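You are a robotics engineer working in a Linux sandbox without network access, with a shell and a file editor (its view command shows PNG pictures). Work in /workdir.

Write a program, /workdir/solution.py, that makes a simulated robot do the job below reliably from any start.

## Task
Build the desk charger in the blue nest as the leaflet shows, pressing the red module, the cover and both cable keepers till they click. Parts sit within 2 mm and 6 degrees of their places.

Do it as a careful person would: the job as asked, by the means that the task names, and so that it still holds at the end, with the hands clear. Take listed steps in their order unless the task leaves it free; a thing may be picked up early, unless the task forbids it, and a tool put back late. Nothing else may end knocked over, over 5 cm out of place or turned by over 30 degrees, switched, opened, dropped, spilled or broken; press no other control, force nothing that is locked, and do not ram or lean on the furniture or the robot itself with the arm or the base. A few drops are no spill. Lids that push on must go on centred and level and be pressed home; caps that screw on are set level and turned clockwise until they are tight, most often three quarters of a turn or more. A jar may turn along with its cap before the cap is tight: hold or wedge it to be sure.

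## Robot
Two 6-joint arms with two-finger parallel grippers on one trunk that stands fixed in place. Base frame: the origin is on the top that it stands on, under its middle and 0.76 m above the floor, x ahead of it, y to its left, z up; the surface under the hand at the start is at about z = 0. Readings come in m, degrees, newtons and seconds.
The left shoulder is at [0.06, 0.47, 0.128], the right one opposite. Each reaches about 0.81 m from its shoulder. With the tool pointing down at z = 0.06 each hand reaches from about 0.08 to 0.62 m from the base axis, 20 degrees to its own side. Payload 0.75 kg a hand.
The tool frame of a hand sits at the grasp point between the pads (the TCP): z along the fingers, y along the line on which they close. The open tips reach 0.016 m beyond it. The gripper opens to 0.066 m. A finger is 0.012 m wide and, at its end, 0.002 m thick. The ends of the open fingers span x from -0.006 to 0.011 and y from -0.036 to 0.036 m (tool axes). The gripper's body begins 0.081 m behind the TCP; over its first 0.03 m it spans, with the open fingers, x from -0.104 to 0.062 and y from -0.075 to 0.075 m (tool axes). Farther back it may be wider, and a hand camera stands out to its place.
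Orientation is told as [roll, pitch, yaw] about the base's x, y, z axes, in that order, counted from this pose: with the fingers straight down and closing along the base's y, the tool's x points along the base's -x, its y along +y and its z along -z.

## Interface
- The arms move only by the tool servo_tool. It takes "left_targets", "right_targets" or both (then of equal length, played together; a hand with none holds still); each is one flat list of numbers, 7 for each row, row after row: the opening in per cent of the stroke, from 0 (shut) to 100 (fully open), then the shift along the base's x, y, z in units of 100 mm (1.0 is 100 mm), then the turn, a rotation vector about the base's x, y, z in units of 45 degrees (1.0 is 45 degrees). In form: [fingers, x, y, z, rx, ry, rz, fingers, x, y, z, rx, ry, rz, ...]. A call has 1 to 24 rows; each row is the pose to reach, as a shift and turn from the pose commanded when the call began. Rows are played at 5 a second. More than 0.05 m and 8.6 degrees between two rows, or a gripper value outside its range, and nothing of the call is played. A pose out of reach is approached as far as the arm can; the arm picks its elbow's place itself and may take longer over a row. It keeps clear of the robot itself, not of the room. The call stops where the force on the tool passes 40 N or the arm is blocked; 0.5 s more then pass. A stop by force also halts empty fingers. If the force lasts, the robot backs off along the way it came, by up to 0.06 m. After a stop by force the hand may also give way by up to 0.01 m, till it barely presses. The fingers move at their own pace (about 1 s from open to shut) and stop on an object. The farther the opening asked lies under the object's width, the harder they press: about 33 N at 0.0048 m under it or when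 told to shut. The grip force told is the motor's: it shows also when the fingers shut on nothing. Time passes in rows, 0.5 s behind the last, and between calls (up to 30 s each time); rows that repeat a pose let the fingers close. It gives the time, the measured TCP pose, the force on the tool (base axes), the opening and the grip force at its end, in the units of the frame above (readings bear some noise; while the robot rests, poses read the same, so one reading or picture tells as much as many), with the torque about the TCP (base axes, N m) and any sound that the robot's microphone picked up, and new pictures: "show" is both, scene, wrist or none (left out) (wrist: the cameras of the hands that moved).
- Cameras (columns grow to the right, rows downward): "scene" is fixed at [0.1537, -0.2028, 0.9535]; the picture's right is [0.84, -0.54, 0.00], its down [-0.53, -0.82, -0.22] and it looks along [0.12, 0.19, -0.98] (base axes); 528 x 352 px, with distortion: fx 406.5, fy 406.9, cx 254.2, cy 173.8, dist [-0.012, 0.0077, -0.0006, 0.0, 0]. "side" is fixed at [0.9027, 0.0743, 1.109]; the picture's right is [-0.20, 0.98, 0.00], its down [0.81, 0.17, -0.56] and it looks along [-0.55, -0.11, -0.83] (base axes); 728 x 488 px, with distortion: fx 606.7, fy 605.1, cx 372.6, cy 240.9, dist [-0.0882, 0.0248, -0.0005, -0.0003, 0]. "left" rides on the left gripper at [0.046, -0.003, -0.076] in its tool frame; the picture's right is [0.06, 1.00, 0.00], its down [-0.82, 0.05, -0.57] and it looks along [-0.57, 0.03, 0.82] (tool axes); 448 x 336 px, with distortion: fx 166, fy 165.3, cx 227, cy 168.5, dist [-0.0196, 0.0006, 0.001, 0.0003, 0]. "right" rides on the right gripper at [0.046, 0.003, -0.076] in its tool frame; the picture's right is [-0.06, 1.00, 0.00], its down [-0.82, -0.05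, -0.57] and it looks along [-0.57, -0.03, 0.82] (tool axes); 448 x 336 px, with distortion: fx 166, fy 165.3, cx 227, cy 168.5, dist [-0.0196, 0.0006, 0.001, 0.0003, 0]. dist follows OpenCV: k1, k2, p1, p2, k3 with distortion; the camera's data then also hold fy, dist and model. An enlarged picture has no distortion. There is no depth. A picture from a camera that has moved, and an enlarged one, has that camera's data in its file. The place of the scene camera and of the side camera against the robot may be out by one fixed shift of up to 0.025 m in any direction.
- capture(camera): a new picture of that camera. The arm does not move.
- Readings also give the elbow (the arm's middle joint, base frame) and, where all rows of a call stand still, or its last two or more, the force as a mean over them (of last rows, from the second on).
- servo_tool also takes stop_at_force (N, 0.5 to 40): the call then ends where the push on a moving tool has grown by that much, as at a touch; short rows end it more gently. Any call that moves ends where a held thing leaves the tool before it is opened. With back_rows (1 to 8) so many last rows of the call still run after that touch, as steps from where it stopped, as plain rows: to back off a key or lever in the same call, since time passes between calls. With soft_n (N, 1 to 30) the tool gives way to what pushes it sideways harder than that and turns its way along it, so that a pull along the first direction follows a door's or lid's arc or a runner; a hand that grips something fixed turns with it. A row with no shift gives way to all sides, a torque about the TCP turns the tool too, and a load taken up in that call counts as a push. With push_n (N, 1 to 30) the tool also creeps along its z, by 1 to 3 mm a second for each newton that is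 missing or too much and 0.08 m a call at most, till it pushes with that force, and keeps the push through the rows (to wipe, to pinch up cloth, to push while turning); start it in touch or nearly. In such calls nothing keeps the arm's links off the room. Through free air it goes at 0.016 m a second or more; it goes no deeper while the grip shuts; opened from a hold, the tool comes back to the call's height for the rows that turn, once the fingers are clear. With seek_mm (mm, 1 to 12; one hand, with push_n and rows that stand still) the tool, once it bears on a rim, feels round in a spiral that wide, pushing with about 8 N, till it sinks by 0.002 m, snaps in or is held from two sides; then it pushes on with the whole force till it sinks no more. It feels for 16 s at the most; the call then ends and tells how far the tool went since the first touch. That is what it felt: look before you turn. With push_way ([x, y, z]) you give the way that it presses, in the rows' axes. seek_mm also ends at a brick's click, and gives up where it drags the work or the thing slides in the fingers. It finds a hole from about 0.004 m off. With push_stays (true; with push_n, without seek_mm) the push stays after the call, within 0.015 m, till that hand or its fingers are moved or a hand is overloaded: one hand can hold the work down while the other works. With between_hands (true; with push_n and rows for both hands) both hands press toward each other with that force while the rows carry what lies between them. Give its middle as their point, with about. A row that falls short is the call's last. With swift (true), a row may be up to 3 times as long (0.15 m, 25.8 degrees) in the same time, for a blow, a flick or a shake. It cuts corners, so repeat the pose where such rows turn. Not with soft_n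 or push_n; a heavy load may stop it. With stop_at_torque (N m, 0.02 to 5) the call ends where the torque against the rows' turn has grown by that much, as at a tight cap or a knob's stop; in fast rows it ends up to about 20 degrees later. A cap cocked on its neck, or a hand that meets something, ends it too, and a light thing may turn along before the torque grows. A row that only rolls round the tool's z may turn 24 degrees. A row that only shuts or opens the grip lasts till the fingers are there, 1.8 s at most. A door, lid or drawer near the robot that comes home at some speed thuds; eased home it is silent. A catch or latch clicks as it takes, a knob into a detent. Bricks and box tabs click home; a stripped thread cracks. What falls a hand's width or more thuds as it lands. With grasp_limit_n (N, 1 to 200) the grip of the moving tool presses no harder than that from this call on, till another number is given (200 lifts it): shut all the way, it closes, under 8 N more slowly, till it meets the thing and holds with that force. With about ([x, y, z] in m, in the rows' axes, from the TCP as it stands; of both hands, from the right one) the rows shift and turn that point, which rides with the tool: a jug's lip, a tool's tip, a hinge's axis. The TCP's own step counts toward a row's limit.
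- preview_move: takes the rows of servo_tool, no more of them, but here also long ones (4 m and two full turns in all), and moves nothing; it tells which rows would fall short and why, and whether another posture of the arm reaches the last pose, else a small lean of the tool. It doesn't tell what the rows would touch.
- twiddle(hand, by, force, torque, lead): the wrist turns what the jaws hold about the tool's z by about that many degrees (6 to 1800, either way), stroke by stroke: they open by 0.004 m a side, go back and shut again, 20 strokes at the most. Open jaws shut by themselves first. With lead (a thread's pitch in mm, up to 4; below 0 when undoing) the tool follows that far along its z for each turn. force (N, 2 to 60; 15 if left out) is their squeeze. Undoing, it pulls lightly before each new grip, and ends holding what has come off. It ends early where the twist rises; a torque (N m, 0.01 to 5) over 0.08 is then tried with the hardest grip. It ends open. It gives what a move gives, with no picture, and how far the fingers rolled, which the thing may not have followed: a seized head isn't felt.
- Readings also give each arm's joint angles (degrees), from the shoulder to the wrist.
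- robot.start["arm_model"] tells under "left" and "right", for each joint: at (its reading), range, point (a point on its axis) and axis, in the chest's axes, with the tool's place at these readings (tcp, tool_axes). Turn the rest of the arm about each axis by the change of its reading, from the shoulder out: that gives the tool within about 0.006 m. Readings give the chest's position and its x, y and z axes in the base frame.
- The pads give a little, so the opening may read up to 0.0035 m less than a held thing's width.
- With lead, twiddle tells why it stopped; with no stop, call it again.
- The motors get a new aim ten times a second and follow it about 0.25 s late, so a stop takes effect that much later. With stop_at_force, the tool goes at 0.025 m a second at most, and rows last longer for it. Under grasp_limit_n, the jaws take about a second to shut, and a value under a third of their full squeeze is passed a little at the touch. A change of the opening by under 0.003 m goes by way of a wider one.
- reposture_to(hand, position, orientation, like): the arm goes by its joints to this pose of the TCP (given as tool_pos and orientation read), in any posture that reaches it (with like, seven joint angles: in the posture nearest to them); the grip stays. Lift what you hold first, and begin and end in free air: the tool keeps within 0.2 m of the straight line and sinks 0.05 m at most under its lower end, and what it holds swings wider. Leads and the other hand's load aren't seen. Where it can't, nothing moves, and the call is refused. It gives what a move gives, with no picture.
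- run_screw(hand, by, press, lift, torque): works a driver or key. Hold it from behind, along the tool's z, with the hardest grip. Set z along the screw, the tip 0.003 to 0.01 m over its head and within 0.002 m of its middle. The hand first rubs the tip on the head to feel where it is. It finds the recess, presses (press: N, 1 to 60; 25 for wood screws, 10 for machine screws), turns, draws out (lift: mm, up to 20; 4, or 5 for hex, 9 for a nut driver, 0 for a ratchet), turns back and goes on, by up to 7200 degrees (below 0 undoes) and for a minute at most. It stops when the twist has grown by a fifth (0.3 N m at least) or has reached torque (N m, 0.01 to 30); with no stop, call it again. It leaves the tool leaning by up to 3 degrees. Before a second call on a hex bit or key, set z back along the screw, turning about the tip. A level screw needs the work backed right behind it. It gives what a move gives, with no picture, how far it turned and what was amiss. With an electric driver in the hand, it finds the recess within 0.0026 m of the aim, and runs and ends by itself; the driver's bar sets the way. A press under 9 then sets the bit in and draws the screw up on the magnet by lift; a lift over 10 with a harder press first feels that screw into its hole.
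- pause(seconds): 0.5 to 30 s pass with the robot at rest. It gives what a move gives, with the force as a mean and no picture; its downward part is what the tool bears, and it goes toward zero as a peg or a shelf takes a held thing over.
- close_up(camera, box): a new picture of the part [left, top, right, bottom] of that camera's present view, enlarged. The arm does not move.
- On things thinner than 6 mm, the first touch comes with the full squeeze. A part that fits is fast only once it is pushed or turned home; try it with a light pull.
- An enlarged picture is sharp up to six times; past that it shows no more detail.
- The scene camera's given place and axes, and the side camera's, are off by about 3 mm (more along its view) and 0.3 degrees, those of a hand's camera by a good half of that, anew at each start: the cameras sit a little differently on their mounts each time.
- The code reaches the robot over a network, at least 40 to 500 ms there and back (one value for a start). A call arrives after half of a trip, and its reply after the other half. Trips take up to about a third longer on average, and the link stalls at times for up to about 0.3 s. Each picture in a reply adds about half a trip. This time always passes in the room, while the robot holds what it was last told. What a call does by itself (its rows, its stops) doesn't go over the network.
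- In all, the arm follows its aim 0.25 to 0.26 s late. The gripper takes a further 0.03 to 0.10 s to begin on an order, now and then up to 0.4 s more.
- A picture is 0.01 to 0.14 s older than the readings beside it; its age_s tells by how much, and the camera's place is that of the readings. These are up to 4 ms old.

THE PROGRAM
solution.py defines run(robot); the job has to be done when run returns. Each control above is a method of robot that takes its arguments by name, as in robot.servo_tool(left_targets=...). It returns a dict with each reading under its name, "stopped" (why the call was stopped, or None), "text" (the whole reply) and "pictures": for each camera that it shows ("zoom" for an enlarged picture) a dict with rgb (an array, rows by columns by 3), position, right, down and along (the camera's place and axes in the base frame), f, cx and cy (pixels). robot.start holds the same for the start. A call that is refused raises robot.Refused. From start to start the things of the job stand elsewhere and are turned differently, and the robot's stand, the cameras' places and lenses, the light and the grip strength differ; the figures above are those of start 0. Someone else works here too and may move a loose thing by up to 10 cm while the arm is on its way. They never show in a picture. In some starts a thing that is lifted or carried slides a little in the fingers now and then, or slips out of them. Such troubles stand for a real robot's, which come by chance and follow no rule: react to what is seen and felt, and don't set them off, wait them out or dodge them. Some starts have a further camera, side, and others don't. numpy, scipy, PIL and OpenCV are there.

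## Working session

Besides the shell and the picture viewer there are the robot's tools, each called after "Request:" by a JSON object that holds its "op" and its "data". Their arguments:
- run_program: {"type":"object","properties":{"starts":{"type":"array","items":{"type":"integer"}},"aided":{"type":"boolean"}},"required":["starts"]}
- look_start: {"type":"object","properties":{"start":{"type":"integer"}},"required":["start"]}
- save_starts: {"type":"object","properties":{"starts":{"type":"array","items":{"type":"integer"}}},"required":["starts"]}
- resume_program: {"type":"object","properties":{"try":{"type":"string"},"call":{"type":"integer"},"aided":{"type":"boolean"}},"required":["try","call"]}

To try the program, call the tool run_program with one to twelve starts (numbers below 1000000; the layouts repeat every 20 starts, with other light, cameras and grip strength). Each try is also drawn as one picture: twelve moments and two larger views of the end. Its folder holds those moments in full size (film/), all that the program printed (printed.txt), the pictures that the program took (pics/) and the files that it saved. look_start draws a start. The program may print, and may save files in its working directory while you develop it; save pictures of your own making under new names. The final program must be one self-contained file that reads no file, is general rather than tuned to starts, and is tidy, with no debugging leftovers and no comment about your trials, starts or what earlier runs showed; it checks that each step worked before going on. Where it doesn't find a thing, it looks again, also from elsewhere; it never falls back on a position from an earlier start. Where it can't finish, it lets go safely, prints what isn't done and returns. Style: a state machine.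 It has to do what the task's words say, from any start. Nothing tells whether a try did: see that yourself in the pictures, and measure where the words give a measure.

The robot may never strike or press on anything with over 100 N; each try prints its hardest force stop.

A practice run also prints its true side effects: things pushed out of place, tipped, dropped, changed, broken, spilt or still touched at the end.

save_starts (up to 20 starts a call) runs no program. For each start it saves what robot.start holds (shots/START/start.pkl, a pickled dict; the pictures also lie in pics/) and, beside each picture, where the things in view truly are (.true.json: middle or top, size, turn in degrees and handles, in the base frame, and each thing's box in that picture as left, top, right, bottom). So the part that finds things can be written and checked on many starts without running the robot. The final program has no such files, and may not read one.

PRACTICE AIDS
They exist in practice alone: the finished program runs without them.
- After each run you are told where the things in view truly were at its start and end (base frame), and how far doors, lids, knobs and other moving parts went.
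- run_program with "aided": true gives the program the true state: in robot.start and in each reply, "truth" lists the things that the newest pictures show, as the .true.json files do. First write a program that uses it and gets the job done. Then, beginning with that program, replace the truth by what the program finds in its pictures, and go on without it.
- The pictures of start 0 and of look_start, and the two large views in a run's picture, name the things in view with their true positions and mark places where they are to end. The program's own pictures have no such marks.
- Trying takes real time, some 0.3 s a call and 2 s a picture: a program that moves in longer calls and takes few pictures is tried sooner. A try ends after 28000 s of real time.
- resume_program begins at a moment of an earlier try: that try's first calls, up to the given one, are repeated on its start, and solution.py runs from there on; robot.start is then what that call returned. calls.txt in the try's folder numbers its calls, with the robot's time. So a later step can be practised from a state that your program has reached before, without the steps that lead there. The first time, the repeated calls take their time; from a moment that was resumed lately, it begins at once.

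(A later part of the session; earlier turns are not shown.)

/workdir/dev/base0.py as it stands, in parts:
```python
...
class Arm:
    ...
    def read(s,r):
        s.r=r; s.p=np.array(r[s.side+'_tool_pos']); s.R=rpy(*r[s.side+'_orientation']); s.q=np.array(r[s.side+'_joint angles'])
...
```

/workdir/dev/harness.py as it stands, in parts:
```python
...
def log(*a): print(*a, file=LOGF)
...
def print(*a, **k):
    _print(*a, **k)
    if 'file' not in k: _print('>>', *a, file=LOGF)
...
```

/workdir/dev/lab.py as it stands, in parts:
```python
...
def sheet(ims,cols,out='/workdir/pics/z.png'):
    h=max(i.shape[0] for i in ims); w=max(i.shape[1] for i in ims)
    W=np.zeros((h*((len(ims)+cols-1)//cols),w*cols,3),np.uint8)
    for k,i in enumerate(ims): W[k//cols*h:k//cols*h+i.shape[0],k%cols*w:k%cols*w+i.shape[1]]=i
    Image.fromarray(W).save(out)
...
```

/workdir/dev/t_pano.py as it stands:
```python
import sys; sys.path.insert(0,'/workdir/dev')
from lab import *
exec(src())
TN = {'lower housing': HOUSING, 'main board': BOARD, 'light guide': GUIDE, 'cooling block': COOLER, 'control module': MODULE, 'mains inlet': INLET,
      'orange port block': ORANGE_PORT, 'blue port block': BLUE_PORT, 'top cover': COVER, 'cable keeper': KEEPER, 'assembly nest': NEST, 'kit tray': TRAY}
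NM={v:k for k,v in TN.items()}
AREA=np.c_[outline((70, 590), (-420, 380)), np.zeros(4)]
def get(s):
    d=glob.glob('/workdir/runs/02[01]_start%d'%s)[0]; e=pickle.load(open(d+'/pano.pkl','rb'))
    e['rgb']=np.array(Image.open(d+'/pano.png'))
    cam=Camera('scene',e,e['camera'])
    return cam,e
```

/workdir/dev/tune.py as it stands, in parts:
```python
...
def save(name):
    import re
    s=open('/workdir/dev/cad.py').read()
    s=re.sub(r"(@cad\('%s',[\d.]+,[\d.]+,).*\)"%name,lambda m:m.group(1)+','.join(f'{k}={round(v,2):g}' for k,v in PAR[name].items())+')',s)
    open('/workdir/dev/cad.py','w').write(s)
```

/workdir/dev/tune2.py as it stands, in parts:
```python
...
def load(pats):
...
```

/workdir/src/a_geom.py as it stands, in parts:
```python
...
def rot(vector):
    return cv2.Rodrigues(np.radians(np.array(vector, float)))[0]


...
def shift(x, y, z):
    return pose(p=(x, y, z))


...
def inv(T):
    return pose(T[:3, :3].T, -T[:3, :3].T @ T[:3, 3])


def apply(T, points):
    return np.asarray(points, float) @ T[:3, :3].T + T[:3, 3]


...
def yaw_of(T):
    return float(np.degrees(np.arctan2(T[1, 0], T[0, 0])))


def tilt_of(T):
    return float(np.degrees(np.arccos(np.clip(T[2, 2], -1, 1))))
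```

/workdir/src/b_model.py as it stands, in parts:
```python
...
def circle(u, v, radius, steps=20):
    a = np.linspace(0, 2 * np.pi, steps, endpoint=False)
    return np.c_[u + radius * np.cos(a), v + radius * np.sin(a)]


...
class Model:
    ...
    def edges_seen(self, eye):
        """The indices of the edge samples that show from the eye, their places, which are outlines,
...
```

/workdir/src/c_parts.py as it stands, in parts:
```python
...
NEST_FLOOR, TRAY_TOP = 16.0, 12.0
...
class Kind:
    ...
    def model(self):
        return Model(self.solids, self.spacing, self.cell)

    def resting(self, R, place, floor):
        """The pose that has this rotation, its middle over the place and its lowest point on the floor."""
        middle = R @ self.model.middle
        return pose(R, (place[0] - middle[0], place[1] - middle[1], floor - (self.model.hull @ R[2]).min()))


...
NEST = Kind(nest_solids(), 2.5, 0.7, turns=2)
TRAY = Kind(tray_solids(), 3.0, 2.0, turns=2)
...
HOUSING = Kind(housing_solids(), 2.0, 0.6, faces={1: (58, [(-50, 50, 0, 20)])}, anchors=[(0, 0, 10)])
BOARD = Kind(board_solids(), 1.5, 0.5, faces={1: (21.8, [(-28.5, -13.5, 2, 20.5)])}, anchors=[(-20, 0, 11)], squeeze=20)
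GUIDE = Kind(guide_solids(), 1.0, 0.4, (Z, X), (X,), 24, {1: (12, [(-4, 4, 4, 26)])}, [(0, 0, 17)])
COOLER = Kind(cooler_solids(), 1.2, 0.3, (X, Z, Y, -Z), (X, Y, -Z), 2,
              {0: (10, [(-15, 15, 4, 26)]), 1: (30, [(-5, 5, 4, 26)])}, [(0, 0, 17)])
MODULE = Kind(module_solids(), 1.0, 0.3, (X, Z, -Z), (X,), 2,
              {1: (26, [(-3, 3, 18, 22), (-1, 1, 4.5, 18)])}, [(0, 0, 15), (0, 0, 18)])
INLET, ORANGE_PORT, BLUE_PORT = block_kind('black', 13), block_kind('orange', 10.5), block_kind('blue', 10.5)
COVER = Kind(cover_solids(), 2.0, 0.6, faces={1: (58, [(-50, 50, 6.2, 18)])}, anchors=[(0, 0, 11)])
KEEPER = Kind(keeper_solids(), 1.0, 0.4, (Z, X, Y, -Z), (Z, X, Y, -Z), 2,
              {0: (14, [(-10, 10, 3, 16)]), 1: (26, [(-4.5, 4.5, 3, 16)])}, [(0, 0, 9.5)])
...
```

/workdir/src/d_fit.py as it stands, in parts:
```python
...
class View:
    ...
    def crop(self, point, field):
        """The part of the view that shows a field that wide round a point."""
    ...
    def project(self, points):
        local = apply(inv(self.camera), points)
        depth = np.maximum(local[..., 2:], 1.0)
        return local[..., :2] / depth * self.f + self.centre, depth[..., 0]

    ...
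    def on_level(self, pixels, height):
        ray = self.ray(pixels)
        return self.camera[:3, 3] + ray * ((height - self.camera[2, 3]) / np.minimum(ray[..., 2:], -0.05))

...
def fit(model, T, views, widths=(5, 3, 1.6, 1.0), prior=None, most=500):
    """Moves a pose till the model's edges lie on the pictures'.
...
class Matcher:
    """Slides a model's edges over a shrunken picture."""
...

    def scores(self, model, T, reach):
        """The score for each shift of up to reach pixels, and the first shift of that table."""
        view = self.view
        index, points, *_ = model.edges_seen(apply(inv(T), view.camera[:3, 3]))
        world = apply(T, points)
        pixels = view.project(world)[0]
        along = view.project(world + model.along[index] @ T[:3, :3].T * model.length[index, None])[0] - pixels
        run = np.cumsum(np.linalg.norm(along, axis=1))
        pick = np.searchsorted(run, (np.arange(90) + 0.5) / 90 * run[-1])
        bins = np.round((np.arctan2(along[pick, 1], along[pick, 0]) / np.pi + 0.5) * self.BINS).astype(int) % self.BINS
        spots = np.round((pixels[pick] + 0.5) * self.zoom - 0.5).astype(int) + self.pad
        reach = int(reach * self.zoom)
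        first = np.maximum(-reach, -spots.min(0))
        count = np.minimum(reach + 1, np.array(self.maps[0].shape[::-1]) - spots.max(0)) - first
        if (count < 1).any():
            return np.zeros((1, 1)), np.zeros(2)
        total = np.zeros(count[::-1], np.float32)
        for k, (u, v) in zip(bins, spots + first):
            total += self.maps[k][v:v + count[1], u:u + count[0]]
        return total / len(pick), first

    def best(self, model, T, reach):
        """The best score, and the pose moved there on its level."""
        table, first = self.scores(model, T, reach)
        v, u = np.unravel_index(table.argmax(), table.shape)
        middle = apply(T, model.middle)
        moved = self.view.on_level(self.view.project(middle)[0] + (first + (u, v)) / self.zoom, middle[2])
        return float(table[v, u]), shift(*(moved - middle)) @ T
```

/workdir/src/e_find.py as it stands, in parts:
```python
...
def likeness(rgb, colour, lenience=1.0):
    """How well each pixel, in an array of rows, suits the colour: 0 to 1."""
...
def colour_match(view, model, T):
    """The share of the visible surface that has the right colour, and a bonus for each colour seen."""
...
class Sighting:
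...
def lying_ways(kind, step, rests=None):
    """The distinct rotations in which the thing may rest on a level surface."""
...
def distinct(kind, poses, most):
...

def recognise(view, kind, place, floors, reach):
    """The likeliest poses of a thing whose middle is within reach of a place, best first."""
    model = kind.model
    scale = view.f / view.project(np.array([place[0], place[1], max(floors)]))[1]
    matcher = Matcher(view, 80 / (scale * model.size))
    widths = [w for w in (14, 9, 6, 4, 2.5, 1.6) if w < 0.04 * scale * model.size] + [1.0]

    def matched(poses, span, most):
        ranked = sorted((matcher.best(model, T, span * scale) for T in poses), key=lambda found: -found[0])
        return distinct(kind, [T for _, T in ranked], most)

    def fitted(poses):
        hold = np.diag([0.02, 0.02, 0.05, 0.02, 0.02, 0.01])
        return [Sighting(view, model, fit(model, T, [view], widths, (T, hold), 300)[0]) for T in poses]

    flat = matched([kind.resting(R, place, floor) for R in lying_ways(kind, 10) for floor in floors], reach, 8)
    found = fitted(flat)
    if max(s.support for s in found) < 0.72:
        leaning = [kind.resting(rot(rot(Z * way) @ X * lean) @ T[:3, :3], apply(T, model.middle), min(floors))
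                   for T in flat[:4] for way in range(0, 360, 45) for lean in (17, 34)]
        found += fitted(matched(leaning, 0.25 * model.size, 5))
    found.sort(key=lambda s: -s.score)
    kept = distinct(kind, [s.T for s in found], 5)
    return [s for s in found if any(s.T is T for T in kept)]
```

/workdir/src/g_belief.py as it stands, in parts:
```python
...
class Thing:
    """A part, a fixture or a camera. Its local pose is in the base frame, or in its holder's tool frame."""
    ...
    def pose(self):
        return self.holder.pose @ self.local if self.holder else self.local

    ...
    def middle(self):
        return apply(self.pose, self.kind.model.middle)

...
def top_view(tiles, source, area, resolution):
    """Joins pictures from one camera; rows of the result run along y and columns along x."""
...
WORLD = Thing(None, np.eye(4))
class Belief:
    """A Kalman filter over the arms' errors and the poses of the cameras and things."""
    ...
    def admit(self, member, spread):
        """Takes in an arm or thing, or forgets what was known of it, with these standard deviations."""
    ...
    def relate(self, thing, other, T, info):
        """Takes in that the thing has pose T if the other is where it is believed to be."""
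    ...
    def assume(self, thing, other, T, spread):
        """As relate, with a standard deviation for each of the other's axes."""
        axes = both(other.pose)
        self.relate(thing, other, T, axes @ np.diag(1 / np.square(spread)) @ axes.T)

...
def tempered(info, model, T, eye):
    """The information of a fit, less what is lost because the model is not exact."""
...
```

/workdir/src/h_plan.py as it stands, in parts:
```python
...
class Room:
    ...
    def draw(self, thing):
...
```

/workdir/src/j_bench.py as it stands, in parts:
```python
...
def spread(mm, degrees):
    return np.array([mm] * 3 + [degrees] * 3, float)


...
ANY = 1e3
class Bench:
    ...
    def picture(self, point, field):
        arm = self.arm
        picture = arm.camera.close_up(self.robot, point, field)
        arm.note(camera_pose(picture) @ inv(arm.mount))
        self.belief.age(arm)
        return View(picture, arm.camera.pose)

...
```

View /workdir/pics/z.png

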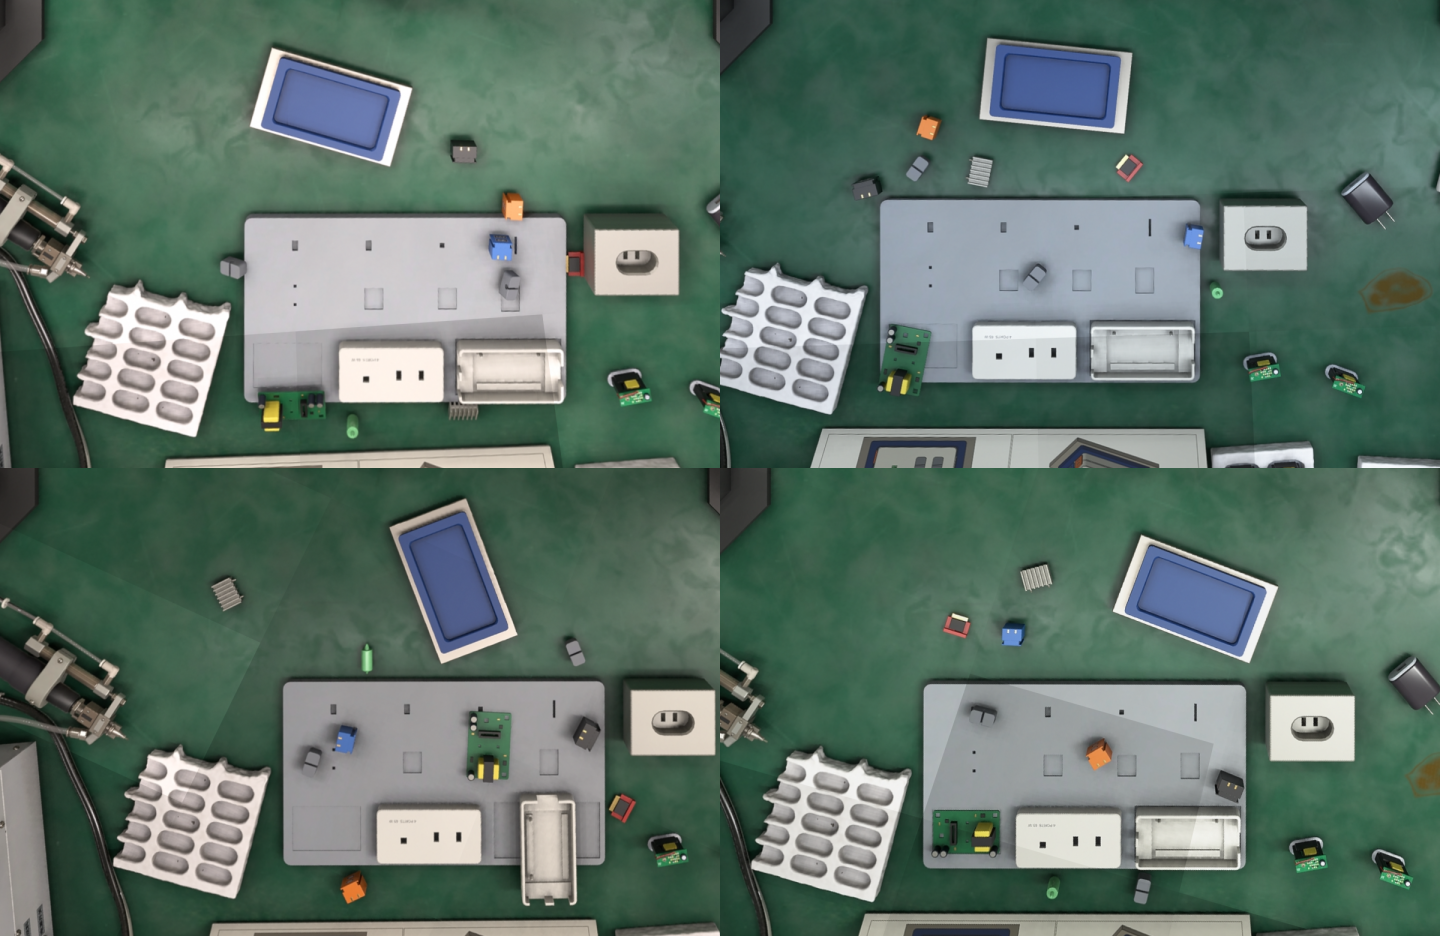

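```bash
cd /workdir; cat >> src/e_find.py <<'E'


def outline_places(view, kind, floor, most):
    """The places in a top view where the edges of a large thing match best."""
    scale, found = view.f / view.camera[2, 3], []
    for pixel in itertools.product(*(np.linspace(0, n, 2 * count + 1)[1::2] for n, count in zip(view.shape, (4, 3)))):
        place = view.on_level(pixel, floor)
        matcher = Matcher(view.crop(place, 220 + kind.model.size), 80 / (scale * kind.model.size))
        found += [matcher.best(kind.model, kind.resting(R, place, floor), 110 * scale) for R in lying_ways(kind, 8)]
    ranked = sorted(found, key=lambda match: -match[0])[:60]
    ranked.sort(key=lambda match: -match[0] - 0.3 * colour_match(view, kind.model, match[1])[0])
    return [apply(T, kind.model.middle) for T in distinct(kind, [T for _, T in ranked], most)]


def blob_places(view, kind, allowed, most):
    """The places in a top view where something with the colour and size of a small thing stands out from the ground."""
    scale = view.f / view.camera[2, 3]
    ground = cv2.medianBlur(view.rgb.astype(np.uint8), int(32 * scale) * 2 + 1).astype(np.float32)
    odd = np.clip(np.linalg.norm(view.rgb - ground, axis=2) / (np.linalg.norm(ground, axis=2) + 30) / 0.12 - 1, 0, 1)
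    mine = odd * likeness(view.rgb, kind.solids[0].colour, 1.5)
    width = 0.17 * kind.model.size * scale
    merit = allowed * (cv2.GaussianBlur(mine, (0, 0), width) - cv2.GaussianBlur(odd, (0, 0), 3 * width) * 0.6)
    places = []
    while len(places) < most and merit.max() > 0.02:
        pixel = np.unravel_index(merit.argmax(), merit.shape)[::-1]
        places.append(view.on_level(pixel, 15))
        cv2.circle(merit, tuple(map(int, pixel)), int(3.5 * width), 0, -1)
    return places
E
cat > /tmp/a.py <<'E'
exec(open('/workdir/dev/t_pano.py').read())
for s in map(int,sys.argv[1:]):
    cam,e=get(s); v=top_view([e],cam,AREA,1.5); t0=time.time(); out=[]
    def tr(k): return [np.array(t['centre'])*1000 for t in e['truth'].get(NM[k],[])]
    P=outline_places(v,TRAY,0,2); F=max((recognise(v.crop(p,520),TRAY,p,[0],25)[0] for p in P),key=lambda s:s.score)
    B=Belief(); B.admit(cam,spread(15,.3)); tray=Thing(TRAY,F.T); B.admit(tray,spread(30,10))
    T,sup,info=fit(TRAY.model,F.T,[v],(2.5,1.6,1)); B.relate(tray,cam,T,tempered(info,TRAY.model,T,v.camera[:3,3]))
    B.assume(tray,WORLD,TRAY.resting(rot(Z*yaw_of(tray.pose)),tray.middle,0),(ANY,ANY,.15,.03,.03,ANY)); v.camera=cam.pose@v.mount
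    off=tray.middle-tr(TRAY)[0]; out.append('tray %.2f off %s %.0fs'%(sup,off.round(0),time.time()-t0))
    uv=np.stack(np.mgrid[:v.shape[1],:v.shape[0]][::-1],-1); W=v.on_level(uv,10); allowed=(W[...,0]<tray.middle[0]+155)
    for k in (NEST,HOUSING,COVER,BOARD,GUIDE,COOLER,MODULE,INLET,ORANGE_PORT,BLUE_PORT,KEEPER):
        t0=time.time(); P=outline_places(v,k,0 if k is NEST else 10,5) if k.model.size>80 else blob_places(v,k,allowed,14)
        r=[next((i for i,p in enumerate(P) if np.linalg.norm((p-off-c)[:2])<12),'X') for c in tr(k)]
        out.append(NM[k].split()[-1][:4]+str(r).replace(' ','')+('%.0fs'%(time.time()-t0) if time.time()-t0>1 else ''))
    print(s,' '.join(out))
E
export OMP_NUM_THREADS=1 OPENBLAS_NUM_THREADS=1; python /tmp/a.py $(seq 20 29) > /tmp/o1 & python /tmp/a.py $(seq 30 39) > /tmp/o2; wait; cat /tmp/o1 /tmp/o2
```

```text
20 tray 0.54 off [ 37. -12.   0.] 1s nest['X'] hous['X']1s cove[0]1s boar[0]2s guid['X'] bloc[0] modu['X'] inle['X'] bloc[0] bloc[0] keep['X','X']
21 tray 0.72 off [-10.  -7.   0.] 1s nest[0] hous[0]1s cove[0] boar[0]2s guid[0] bloc[0] modu[0] inle['X'] bloc[0] bloc[0] keep['X',0]
22 tray 0.80 off [-16.  -2.   0.] 1s nest[0] hous[0]1s cove[0] boar[0]2s guid[0] bloc[2] modu[0] inle[7] bloc[0] bloc[0] keep[11,'X']
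23 tray 0.68 off [12.  4.  0.] 1s nest[0] hous[0]1s cove[0]1s boar[0]2s guid[1] bloc[2] modu[0] inle['X'] bloc[0] bloc[0] keep[5,1]
24 tray 0.67 off [12. -6.  0.] 1s nest[0] hous[0]1s cove[0] boar[0]2s guid[1] bloc['X'] modu['X'] inle[11] bloc[0] bloc[0] keep[0,1]
25 tray 0.69 off [10. 12.  0.] 1s nest[0] hous[0]1s cove[0] boar[0]2s guid[0] bloc['X'] modu[0] inle[3] bloc[0] bloc[0] keep[2,1]
26 tray 0.65 off [9. 2. 0.] 1s nest[0] hous[0]1s cove[0] boar[0]2s guid[1] bloc[0] modu[0] inle[1] bloc[0] bloc[0] keep['X','X']
27 tray 0.62 off [ 8. 14.  0.] 1s nest[0] hous[0]1s cove[0] boar[0]2s guid[0] bloc['X'] modu[0] inle['X'] bloc[0] bloc[0] keep[2,'X']
28 tray 0.62 off [ 9. -6.  0.] 1s nest[0] hous[0]1s cove[0] boar[0]2s guid[1] bloc[0] modu[1] inle[0] bloc[0] bloc[0] keep[2,'X']
29 tray 0.76 off [ 4. -7.  0.] 1s nest[0] hous[0]1s cove[0] boar[0]2s guid[0] bloc[7] modu['X'] inle['X'] bloc[0] bloc[0] keep[1,'X']
30 tray 0.63 off [10. 11.  0.] 1s nest[0] hous[0]1s cove[0]1s boar[0]2s guid[1] bloc[11] modu['X'] inle[0] bloc[0] bloc[0] keep[7,3]
31 tray 0.62 off [ 8. -6.  0.] 1s nest[0] hous[0]1s cove[0] boar[0]2s guid[0] bloc[0] modu[0] inle['X'] bloc[0] bloc[0] keep[0,8]
32 tray 0.76 off [12. 14.  0.] 1s nest[0] hous[0]1s cove[0] boar[0]2s guid[0] bloc[0] modu[0] inle[12] bloc[0] bloc[0] keep[6,3]
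33 tray 0.75 off [10. -1.  0.] 1s nest[0] hous[0]1s cove[0] boar[0]2s guid[4] bloc[1] modu[1] inle['X'] bloc[0] bloc[0] keep['X',6]
34 tray 0.81 off [7. 7. 0.] 1s nest[0] hous[0]1s cove[0] boar[0]2s guid[0] bloc['X'] modu[0] inle['X'] bloc[0] bloc[0] keep[7,0]
35 tray 0.72 off [-8.  5.  0.] 1s nest[0] hous[0]1s cove[0] boar[0]2s guid[1] bloc[0] modu[0] inle['X'] bloc[0] bloc[0] keep['X',2]
36 tray 0.63 off [-9.  4.  0.] 1s nest[0] hous[0]1s cove[0] boar[0]2s guid[0] bloc[1] modu[0] inle[2] bloc[0] bloc[0] keep[2,9]Traceback (most recent call last):
  File "/tmp/a.py", line 9, in <module>
    off=tray.middle-tr(TRAY)[0]; out.append('tray %.2f off %s %.0fs'%(sup,off.round(0),time.time()-t0))
                    ~~~~~~~~^^^
IndexError: list index out of range
```

```bash
cd /workdir; cat > /tmp/b.py <<'E'
exec(open('/workdir/dev/t_pano.py').read())
ims=[]
for s in (20,26):
    cam,e=get(s); view=top_view([e],cam,AREA,1.5)
    L=np.log(view.rgb+12); g=np.log(cv2.medianBlur(view.rgb.astype(np.uint8),91).astype(np.float32)+12); d=L-g
    lum=d.mean(2); chroma=np.linalg.norm(d-lum[...,None],axis=2)
    o=np.clip(np.dstack([chroma/0.3,lum/0.6,-lum/0.6]),0,1)*255
    im=view.picture['rgb'].astype(np.uint8).copy()
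    P=outline_places(view,TRAY,0,2); F=max((recognise(view.crop(p,520),TRAY,p,[0],25)[0] for p in P),key=lambda s:s.score); draw(view,TRAY.model,F.T,base=im); print(F.T[:3,3],tilt_of(F.T),cam.pose[:3,3])
    ims+=[cv2.resize(i,None,fx=.6,fy=.6,interpolation=cv2.INTER_AREA) for i in (im,o.astype(np.uint8))]
sheet(ims,2)
E
python /tmp/b.py
```

```text
[367.622 -25.948  60.514] 7.073240106487808 [  24.6 -256.9  937. ]
[407.061  80.084  14.607] 0.35938584288614356 [114.9 111.1 980.7]
```

View /workdir/pics/z.png

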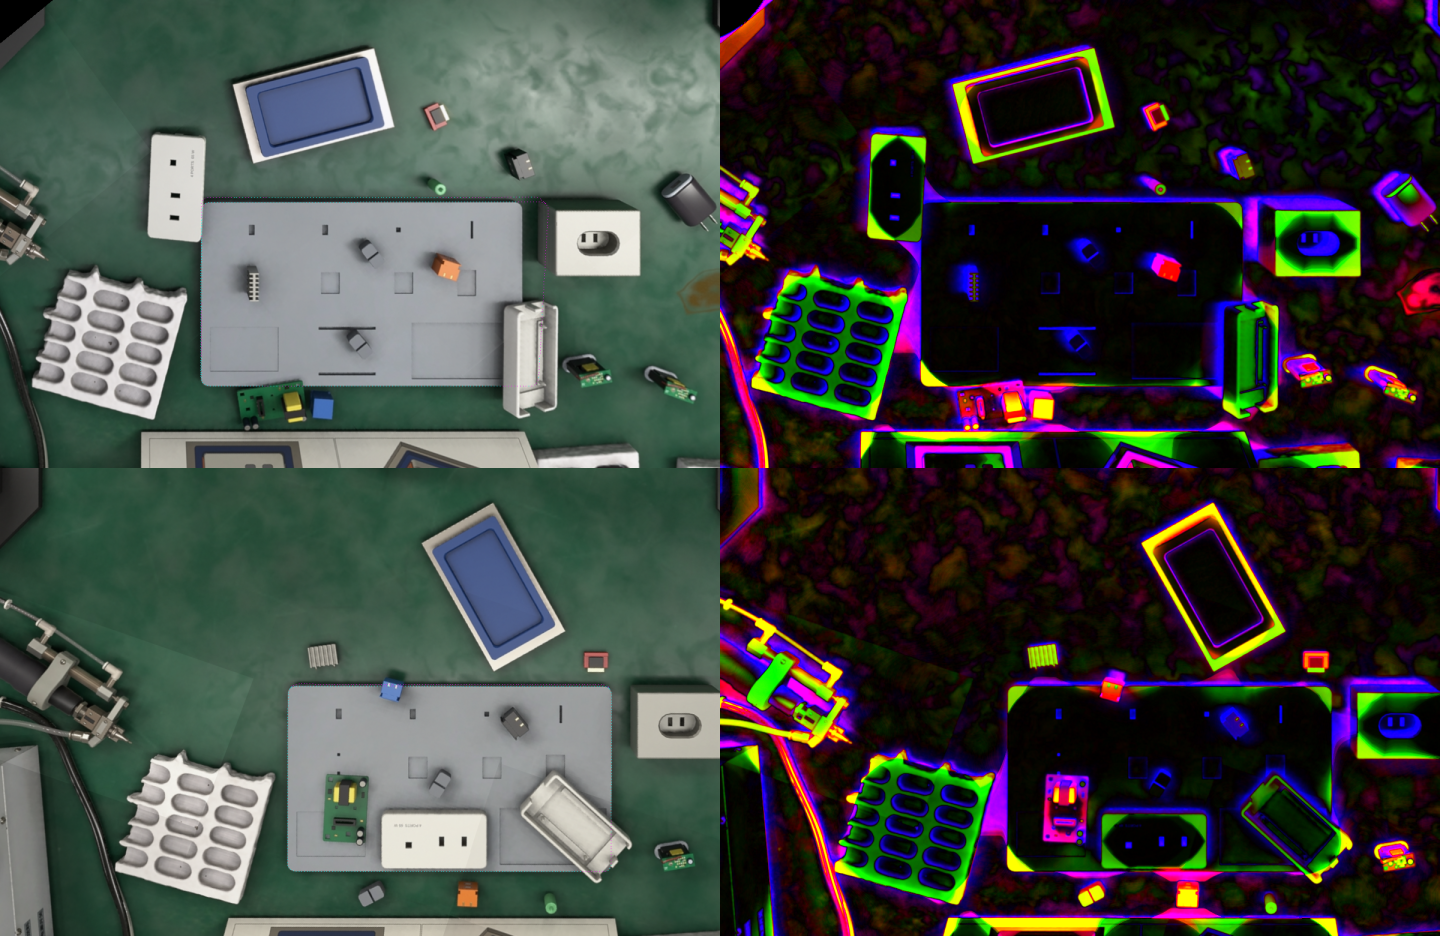

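```bash
cd /workdir; python - <<'E'
p='src/e_find.py'; s=open(p).read()
s=s[:s.index('def outline_places')]+'''def likely_places(view, kind, allowed, most):
    """The places in a top view where the thing's edges and colours match best; allowed masks the view."""
    model, scale = kind.model, view.f / view.camera[2, 3]
    matcher = Matcher(view, 6.6 / np.sqrt(model.size) / scale)
    shape = np.round(view.shape * matcher.zoom).astype(int)

    def shrunk(image):
        return cv2.resize(image.astype(np.float32), tuple(shape), interpolation=cv2.INTER_AREA)

    shares = np.bincount(model.skin_colour, minlength=len(model.colours)) / len(model.skin)
    width = 0.13 * model.size * scale * matcher.zoom
    tint = sum(np.minimum(cv2.GaussianBlur(shrunk(likeness(view.rgb, colour, 1.5)), (0, 0), width), 0.7 * share)
               for colour, share in zip(model.colours, shares)) / 0.7
    tint *= shrunk(allowed) > 0.5
    edges, cell = np.zeros_like(tint), int(200 * scale * matcher.zoom)
    for u, v in itertools.product(range(0, shape[0], cell), range(0, shape[1], cell)):
        area = edges[v:v + cell, u:u + cell]
        if tint[v:v + cell, u:u + cell].max() > 0.45:
            place = view.on_level((np.array([u, v]) + cell / 2) / matcher.zoom, 10)
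            for R in lying_ways(kind, 110 / np.sqrt(model.size)):
                T = kind.resting(R, place, 0 if kind in (NEST, TRAY) else TRAY_TOP / 2)
                middle = view.project(apply(T, model.middle))[0]
                first = np.array([u, v]) - np.round((middle + 0.5) * matcher.zoom - 0.5).astype(int)
                np.maximum(area, matcher.scores(model, T, first, area.shape[::-1]), out=area)
    merit, places = edges * tint ** 2, []
    while len(places) < most and merit.max() > 0.05:
        pixel = np.unravel_index(merit.argmax(), merit.shape)[::-1]
        places.append(view.on_level((np.array(pixel) + 0.5) / matcher.zoom - 0.5, 0.5 * (TRAY_TOP + model.middle[2])))
        cv2.circle(merit, tuple(map(int, pixel)), int(3.5 * width), 0, -1)
    return places
'''
open(p,'w').write(s)
p='src/d_fit.py'; s=open(p).read()
a=s.index('    def scores(self')
s=s[:a]+'''    def scores(self, model, T, first, count):
        """The table of scores for the shifts, in shrunken pixels, from the first on."""
        view = self.view
        index, points, *_ = model.edges_seen(apply(inv(T), view.camera[:3, 3]))
        world = apply(T, points)
        pixels = view.project(world)[0]
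        along = view.project(world + model.along[index] @ T[:3, :3].T * model.length[index, None])[0] - pixels
        run = np.cumsum(np.linalg.norm(along, axis=1))
        pick = np.searchsorted(run, (np.arange(80) + 0.5) / 80 * run[-1])
        bins = np.round((np.arctan2(along[pick, 1], along[pick, 0]) / np.pi + 0.5) * self.BINS).astype(int) % self.BINS
        spots = np.round((pixels[pick] + 0.5) * self.zoom - 0.5).astype(int) + self.pad + first
        total = np.zeros(count[::-1], np.float32)
        for k, (u, v) in zip(bins, np.clip(spots, 0, np.subtract(self.maps[0].shape[::-1], count))):
            total += self.maps[k][v:v + count[1], u:u + count[0]]
        return total / len(pick)

    def best(self, model, T, reach):
        """The best score within reach pixels, and the pose moved there on its level."""
        reach = min(int(reach * self.zoom), self.pad)
        table = self.scores(model, T, -reach, (2 * reach + 1,) * 2)
        v, u = np.unravel_index(table.argmax(), table.shape)
        middle = apply(T, model.middle)
        moved = self.view.on_level(self.view.project(middle)[0] + np.subtract((u, v), reach) / self.zoom, middle[2])
        return float(table[v, u]), shift(*(moved - middle)) @ T
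'''
open(p,'w').write(s)
p='src/e_find.py'; s=open(p).read()
s=s.replace('''    def fitted(poses):
        hold = np.diag([0.02, 0.02, 0.05, 0.02, 0.02, 0.01])
''','''    def fitted(poses):
        hold = np.diag([0.02, 0.02, 0.05, 0.02, 0.02, 0.01]) + np.diag([0, 0, 0, 1, 1, 0]) * level
''').replace("if max(s.support for s in found) < 0.72:","if max(s.support for s in found) < 0.68 and kind not in (NEST, TRAY):")
s=s.replace('''def recognise(view, kind, place, floors, reach):
    """The likeliest poses of a thing whose middle is within reach of a place, best first."""''','''def recognise(view, kind, place, floors, reach, level=0.0):
    """The likeliest poses of a thing whose middle is within reach of a place, best first.

    level: how firmly the fit keeps to the lean that it starts from.
    """''')
open(p,'w').write(s)
E
cat > /tmp/a.py <<'E'
exec(open('/workdir/dev/t_pano.py').read())
for s in map(int,sys.argv[1:]):
    cam,e=get(s); v=top_view([e],cam,AREA,1.5); t0=time.time(); out=[]
    def tr(k): return [np.array(t['centre'])*1000 for t in e['truth'].get(NM[k],[])]
    uv=np.stack(np.mgrid[:v.shape[1],:v.shape[0]][::-1],-1)
    P=likely_places(v,TRAY,np.ones(uv.shape[:2]),2); F=max((recognise(v.crop(p,520),TRAY,p,[0],25,1000)[0] for p in P),key=lambda s:s.score)
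    B=Belief(); B.admit(cam,spread(15,.3)); tray=Thing(TRAY,F.T); B.admit(tray,spread(30,10))
    T,sup,info=fit(TRAY.model,F.T,[v],(2.5,1.6,1),(F.T,np.diag([0,0,0,100,100,0]))); B.relate(tray,cam,T,tempered(info,TRAY.model,T,v.camera[:3,3]))
    B.assume(tray,WORLD,TRAY.resting(rot(Z*yaw_of(tray.pose)),tray.middle,0),(ANY,ANY,.15,.03,.03,ANY)); v.camera=cam.pose@v.mount
    off=tray.middle-(tr(TRAY) or [(395,-72,6)])[0]; out.append('tray %.2f off %s %.0fs'%(sup,off.round(0),time.time()-t0))
    W=v.on_level(uv,10); allowed=(W[...,0]<tray.middle[0]+155); t0=time.time()
    for k in (NEST,HOUSING,COVER,BOARD,GUIDE,COOLER,MODULE,INLET,ORANGE_PORT,BLUE_PORT,KEEPER):
        P=likely_places(v,k,allowed,14)
        r=[next((i for i,p in enumerate(P) if np.linalg.norm((p-off-c)[:2])<12),'X') for c in tr(k)]
        out.append(NM[k].split()[-1][:4]+str(r).replace(' ',''))
        if k.model.size>80: 
            t=e['truth'][NM[k]][0]; T=pose(rot(Z*t['yaw']),tr(k)[0]+off)@shift(*-k.model.middle)
            allowed=cv2.fillConvexPoly(allowed.astype(np.uint8),cv2.convexHull(v.project(apply(T,k.model.hull))[0].astype(np.int32)),0)
    print(s,' '.join(out),'%.0fs'%(time.time()-t0))
E
export OMP_NUM_THREADS=1 OPENBLAS_NUM_THREADS=1; python /tmp/a.py $(seq 20 29) > /tmp/o1 & python /tmp/a.py $(seq 30 39) > /tmp/o2; wait; cat /tmp/o1 /tmp/o2
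```

```text
20 tray 0.55 off [-8.  0.  0.] 1s nest['X'] hous[0] cove[0] boar[0] guid[0] bloc['X'] modu[6] inle[9] bloc[0] bloc[0] keep[0,3] 12s
21 tray 0.71 off [ -7. -11.   0.] 1s nest['X'] hous[0] cove[0] boar[0] guid[0] bloc[6] modu[0] inle[0] bloc[0] bloc[0] keep[0,3] 10s
22 tray 0.79 off [-16.  -4.   0.] 1s nest['X'] hous[0] cove[0] boar[0] guid[0] bloc['X'] modu[0] inle[0] bloc[0] bloc[0] keep[0,1] 10s
23 tray 0.68 off [15.  2.  0.] 1s nest[0] hous[0] cove[0] boar[0] guid[0] bloc['X'] modu[0] inle[0] bloc[0] bloc[0] keep[1,0] 11s
24 tray 0.67 off [12. -4.  0.] 1s nest['X'] hous[0] cove[0] boar[0] guid[0] bloc['X'] modu[2] inle[0] bloc[0] bloc[0] keep[0,1] 11s
25 tray 0.70 off [12. 14.  0.] 1s nest['X'] hous[0] cove[0] boar[0] guid[0] bloc['X'] modu[0] inle[0] bloc[0] bloc[0] keep[0,3] 10s
26 tray 0.66 off [11.  2.  0.] 1s nest['X'] hous[0] cove[0] boar[0] guid[0] bloc[0] modu[0] inle[1] bloc[0] bloc[0] keep[2,0] 11s
27 tray 0.59 off [5. 6. 0.] 1s nest['X'] hous[0] cove[0] boar[0] guid[0] bloc['X'] modu[0] inle[8] bloc[0] bloc[0] keep[1,0] 11s
28 tray 0.62 off [ 7. -5.  0.] 1s nest['X'] hous[0] cove[0] boar[0] guid[0] bloc[9] modu[0] inle[0] bloc[0] bloc[0] keep[0,1] 12s
29 tray 0.75 off [  4. -10.   0.] 1s nest['X'] hous[0] cove[0] boar[0] guid[0] bloc['X'] modu[0] inle[12] bloc[0] bloc[0] keep[0,6] 11s
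30 tray 0.64 off [11. 12.  0.] 1s nest['X'] hous[0] cove[0] boar[0] guid[0] bloc['X'] modu[0] inle[3] bloc[0] bloc[0] keep[0,1] 12s
31 tray 0.62 off [ 9. -5.  0.] 1s nest['X'] hous[0] cove[0] boar[0] guid[0] bloc[0] modu[0] inle[1] bloc[0] bloc[0] keep[0,2] 11s
32 tray 0.77 off [12. 14.  0.] 1s nest['X'] hous[0] cove[0] boar[0] guid[0] bloc[2] modu[0] inle[4] bloc[0] bloc[0] keep[0,1] 10s
33 tray 0.74 off [7. 0. 0.] 1s nest[0] hous[0] cove[0] boar[0] guid[0] bloc[11] modu[1] inle['X'] bloc[0] bloc[0] keep[4,2] 12s
34 tray 0.79 off [8. 2. 0.] 1s nest['X'] hous[0] cove[0] boar[0] guid[0] bloc['X'] modu[0] inle[7] bloc[0] bloc[0] keep[7,'X'] 11s
35 tray 0.70 off [-8. -0.  0.] 1s nest['X'] hous[0] cove[0] boar[0] guid[0] bloc[0] modu[0] inle[0] bloc[0] bloc[0] keep[1,0] 10s
36 tray 0.64 off [-6.  6.  0.] 1s nest['X'] hous[0] cove[0] boar[0] guid[0] bloc[3] modu[0] inle[0] bloc[0] bloc[0] keep[0,1] 10s
37 tray 0.68 off [-5.  9.  0.] 1s nest['X'] hous[0] cove[0] boar[0] guid[0] bloc[0] modu[0] inle[5] bloc[0] bloc[0] keep[0,2] 11s
38 tray 0.80 off [-11.  -1.   0.] 1s nest['X'] hous[0] cove[0] boar[0] guid[0] bloc['X'] modu[0] inle[0] bloc[0] bloc[0] keep[0,1] 12s
39 tray 0.73 off [7. 8. 0.] 1s nest['X'] hous[0] cove[0] boar[0] guid[0] bloc[0] modu[0] inle[0] bloc[0] bloc[0] keep[1,0] 10s
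```

```bash
cd /workdir; python - <<'E'
p='src/e_find.py'; s=open(p).read()
s=s[:s.index('def likely_places')]+'''def silhouette(view, points, margin):
    """The pixels within the margin, in mm, of the hull of some points."""
    mask = cv2.fillConvexPoly(np.zeros(view.shape[::-1], np.uint8), cv2.convexHull(view.project(points)[0].astype(np.int32)), 1)
    size = np.ones((2 * round(abs(margin) * view.f / view.camera[2, 3]) + 1,) * 2)
    return (cv2.dilate if margin > 0 else cv2.erode)(mask, size) > 0


def foreign(view, tray):
    """The pixels of a top view that show neither the bare mat nor the bare tray."""
    red, green, blue = np.moveaxis(view.rgb, -1, 0)
    mat = (green > 1.04 * red + 1) & (green > 0.97 * blue) & (green > 1.03 * (red + blue) / 2 + 1)
    edges = np.sqrt((view.dx ** 2 + view.dy ** 2).sum(2)) > 5 + 0.04 * green
    hull = apply(tray.pose, TRAY.model.hull)
    top, whole = silhouette(view, hull[hull[:, 2] > TRAY_TOP / 2], -2), silhouette(view, hull, 2)
    found = np.where(whole, edges & top, edges | ~mat).astype(np.uint8)
    return cv2.morphologyEx(found, cv2.MORPH_CLOSE, cv2.getStructuringElement(cv2.MORPH_ELLIPSE, (11, 11))) > 0


def likely_places(view, kind, most, strange=None):
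    """The places in a top view where the thing's edges and colours match best.

    strange: the pixels that nothing explains so far; a small thing has to be an island of them.
    """
    model, scale = kind.model, view.f / view.camera[2, 3]
    matcher = Matcher(view, 6.6 / np.sqrt(model.size) / scale)
    shape = np.round(view.shape * matcher.zoom).astype(int)
    width = 0.13 * model.size * scale * matcher.zoom

    def blurred(image, widths=1):
        return cv2.GaussianBlur(cv2.resize(image.astype(np.float32), tuple(shape), interpolation=cv2.INTER_AREA), (0, 0), widths * width)

    shares = np.bincount(model.skin_colour, minlength=len(model.colours)) / len(model.skin)
    weight = sum(np.minimum(blurred(likeness(view.rgb, colour, 1.5), 1 if share > 0.9 else 1.6), 0.6 * share)
                 for colour, share in zip(model.colours, shares)) ** 2 / 0.36
    if strange is not None:
        weight *= np.minimum(blurred(strange) / 0.6, 1) * np.clip(1.3 - 1.8 * blurred(strange, 5), 0, 1)
    edges, cell = np.zeros_like(weight), int(200 * scale * matcher.zoom)
    for u, v in itertools.product(range(0, shape[0], cell), range(0, shape[1], cell)):
        area = edges[v:v + cell, u:u + cell]
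        if weight[v:v + cell, u:u + cell].max() > 0.25 * weight.max():
            place = view.on_level((np.array([u, v]) + cell / 2) / matcher.zoom, 10)
            for R in lying_ways(kind, 100 / np.sqrt(model.size)):
                T = kind.resting(R, place, 0 if kind in (NEST, TRAY) else TRAY_TOP / 2)
                middle = view.project(apply(T, model.middle))[0]
                first = np.array([u, v]) - np.round((middle + 0.5) * matcher.zoom - 0.5).astype(int)
                np.maximum(area, matcher.scores(model, T, first, area.shape[::-1]), out=area)
    merit, places = edges * weight, []
    while len(places) < most and merit.max() > 0.03:
        pixel = np.unravel_index(merit.argmax(), merit.shape)[::-1]
        places.append(view.on_level((np.array(pixel) + 0.5) / matcher.zoom - 0.5, 0.5 * (TRAY_TOP + model.middle[2])))
        cv2.circle(merit, tuple(map(int, pixel)), int(4 * width), 0, -1)
    return places
'''
open(p,'w').write(s)
p='/tmp/a.py'; s=open(p).read()
s=s.replace("likely_places(v,TRAY,np.ones(uv.shape[:2]),2)","likely_places(v,TRAY,2)").replace("allowed=(W[...,0]<tray.middle[0]+155)","allowed=foreign(v,tray)")
s=s.replace("P=likely_places(v,k,allowed,14)","P=likely_places(v,k,14,allowed if k.model.size<80 else None)")
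s=s.replace("allowed=cv2.fillConvexPoly(allowed.astype(np.uint8),cv2.convexHull(v.project(apply(T,k.model.hull))[0].astype(np.int32)),0)","allowed&=~silhouette(v,apply(T,k.model.hull),3)")
s+="    np.save('/tmp/m%d.npy'%s,cv2.resize(np.where(allowed[...,None],v.rgb*(1,.3,1)+(60,0,60),v.rgb).clip(0,255).astype(np.uint8),None,fx=.5,fy=.5,interpolation=cv2.INTER_AREA))\n"
open(p,'w').write(s)
E
export OMP_NUM_THREADS=1 OPENBLAS_NUM_THREADS=1; python /tmp/a.py $(seq 20 29) > /tmp/o1 & python /tmp/a.py $(seq 30 39) > /tmp/o2; wait; cat /tmp/o1 /tmp/o2 | sed 's/tray.*] [0-9]s//; s/nest\[0\] hous\[0\] cove\[0\] boar\[0\]//'; cd dev; python -c "
from lab import *
sheet([np.load('/tmp/m%d.npy'%s) for s in (20,34,24,29)],2)"
```

```text
20   guid[0] bloc[3] modu[0] inle[7] bloc[0] bloc[0] keep[2,0] 13s
21   guid[0] bloc[3] modu[0] inle[1] bloc[0] bloc[0] keep[0,2] 11s
22   guid[0] bloc[1] modu[0] inle[0] bloc[0] bloc[0] keep[0,1] 12s
23   guid[0] bloc[8] modu[0] inle[0] bloc[0] bloc[0] keep[1,0] 11s
24   guid[0] bloc[2] modu[0] inle[1] bloc[0] bloc[0] keep[0,1] 12s
25   guid[0] bloc[1] modu[0] inle[0] bloc[0] bloc[0] keep[1,0] 12s
26   guid[0] bloc[1] modu[0] inle[1] bloc[0] bloc[0] keep[1,2] 11s
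27   guid[0] bloc[7] modu[0] inle[0] bloc[0] bloc[0] keep[0,1] 12s
28   guid[0] bloc[2] modu[0] inle[0] bloc[0] bloc[0] keep[0,1] 12s
29   guid[0] bloc[1] modu[0] inle[1] bloc[0] bloc[0] keep[0,1] 13s
30   guid[0] bloc['X'] modu[0] inle[0] bloc[0] bloc[0] keep[0,1] 13s
31   guid[0] bloc[2] modu[0] inle[0] bloc[0] bloc[0] keep[0,2] 11s
32   guid[0] bloc[0] modu[0] inle[1] bloc[0] bloc[0] keep[0,2] 11s
33   guid[0] bloc[3] modu[1] inle[1] bloc[0] bloc[0] keep[0,1] 12s
34   guid[0] bloc[4] modu[0] inle[0] bloc[0] bloc[0] keep[0,3] 11s
35   guid[0] bloc[0] modu[0] inle[0] bloc[0] bloc[0] keep[3,0] 11s
36   guid[0] bloc[0] modu[0] inle[2] bloc[0] bloc[0] keep[0,2] 12s
37   guid[0] bloc[1] modu[0] inle[2] bloc[0] bloc[0] keep[0,2] 12s
38   guid[0] bloc[7] modu[0] inle[0] bloc[0] bloc[0] keep[0,1] 12s
39   guid[0] bloc[1] modu[0] inle[1] bloc[0] bloc[0] keep[1,0] 11s
```

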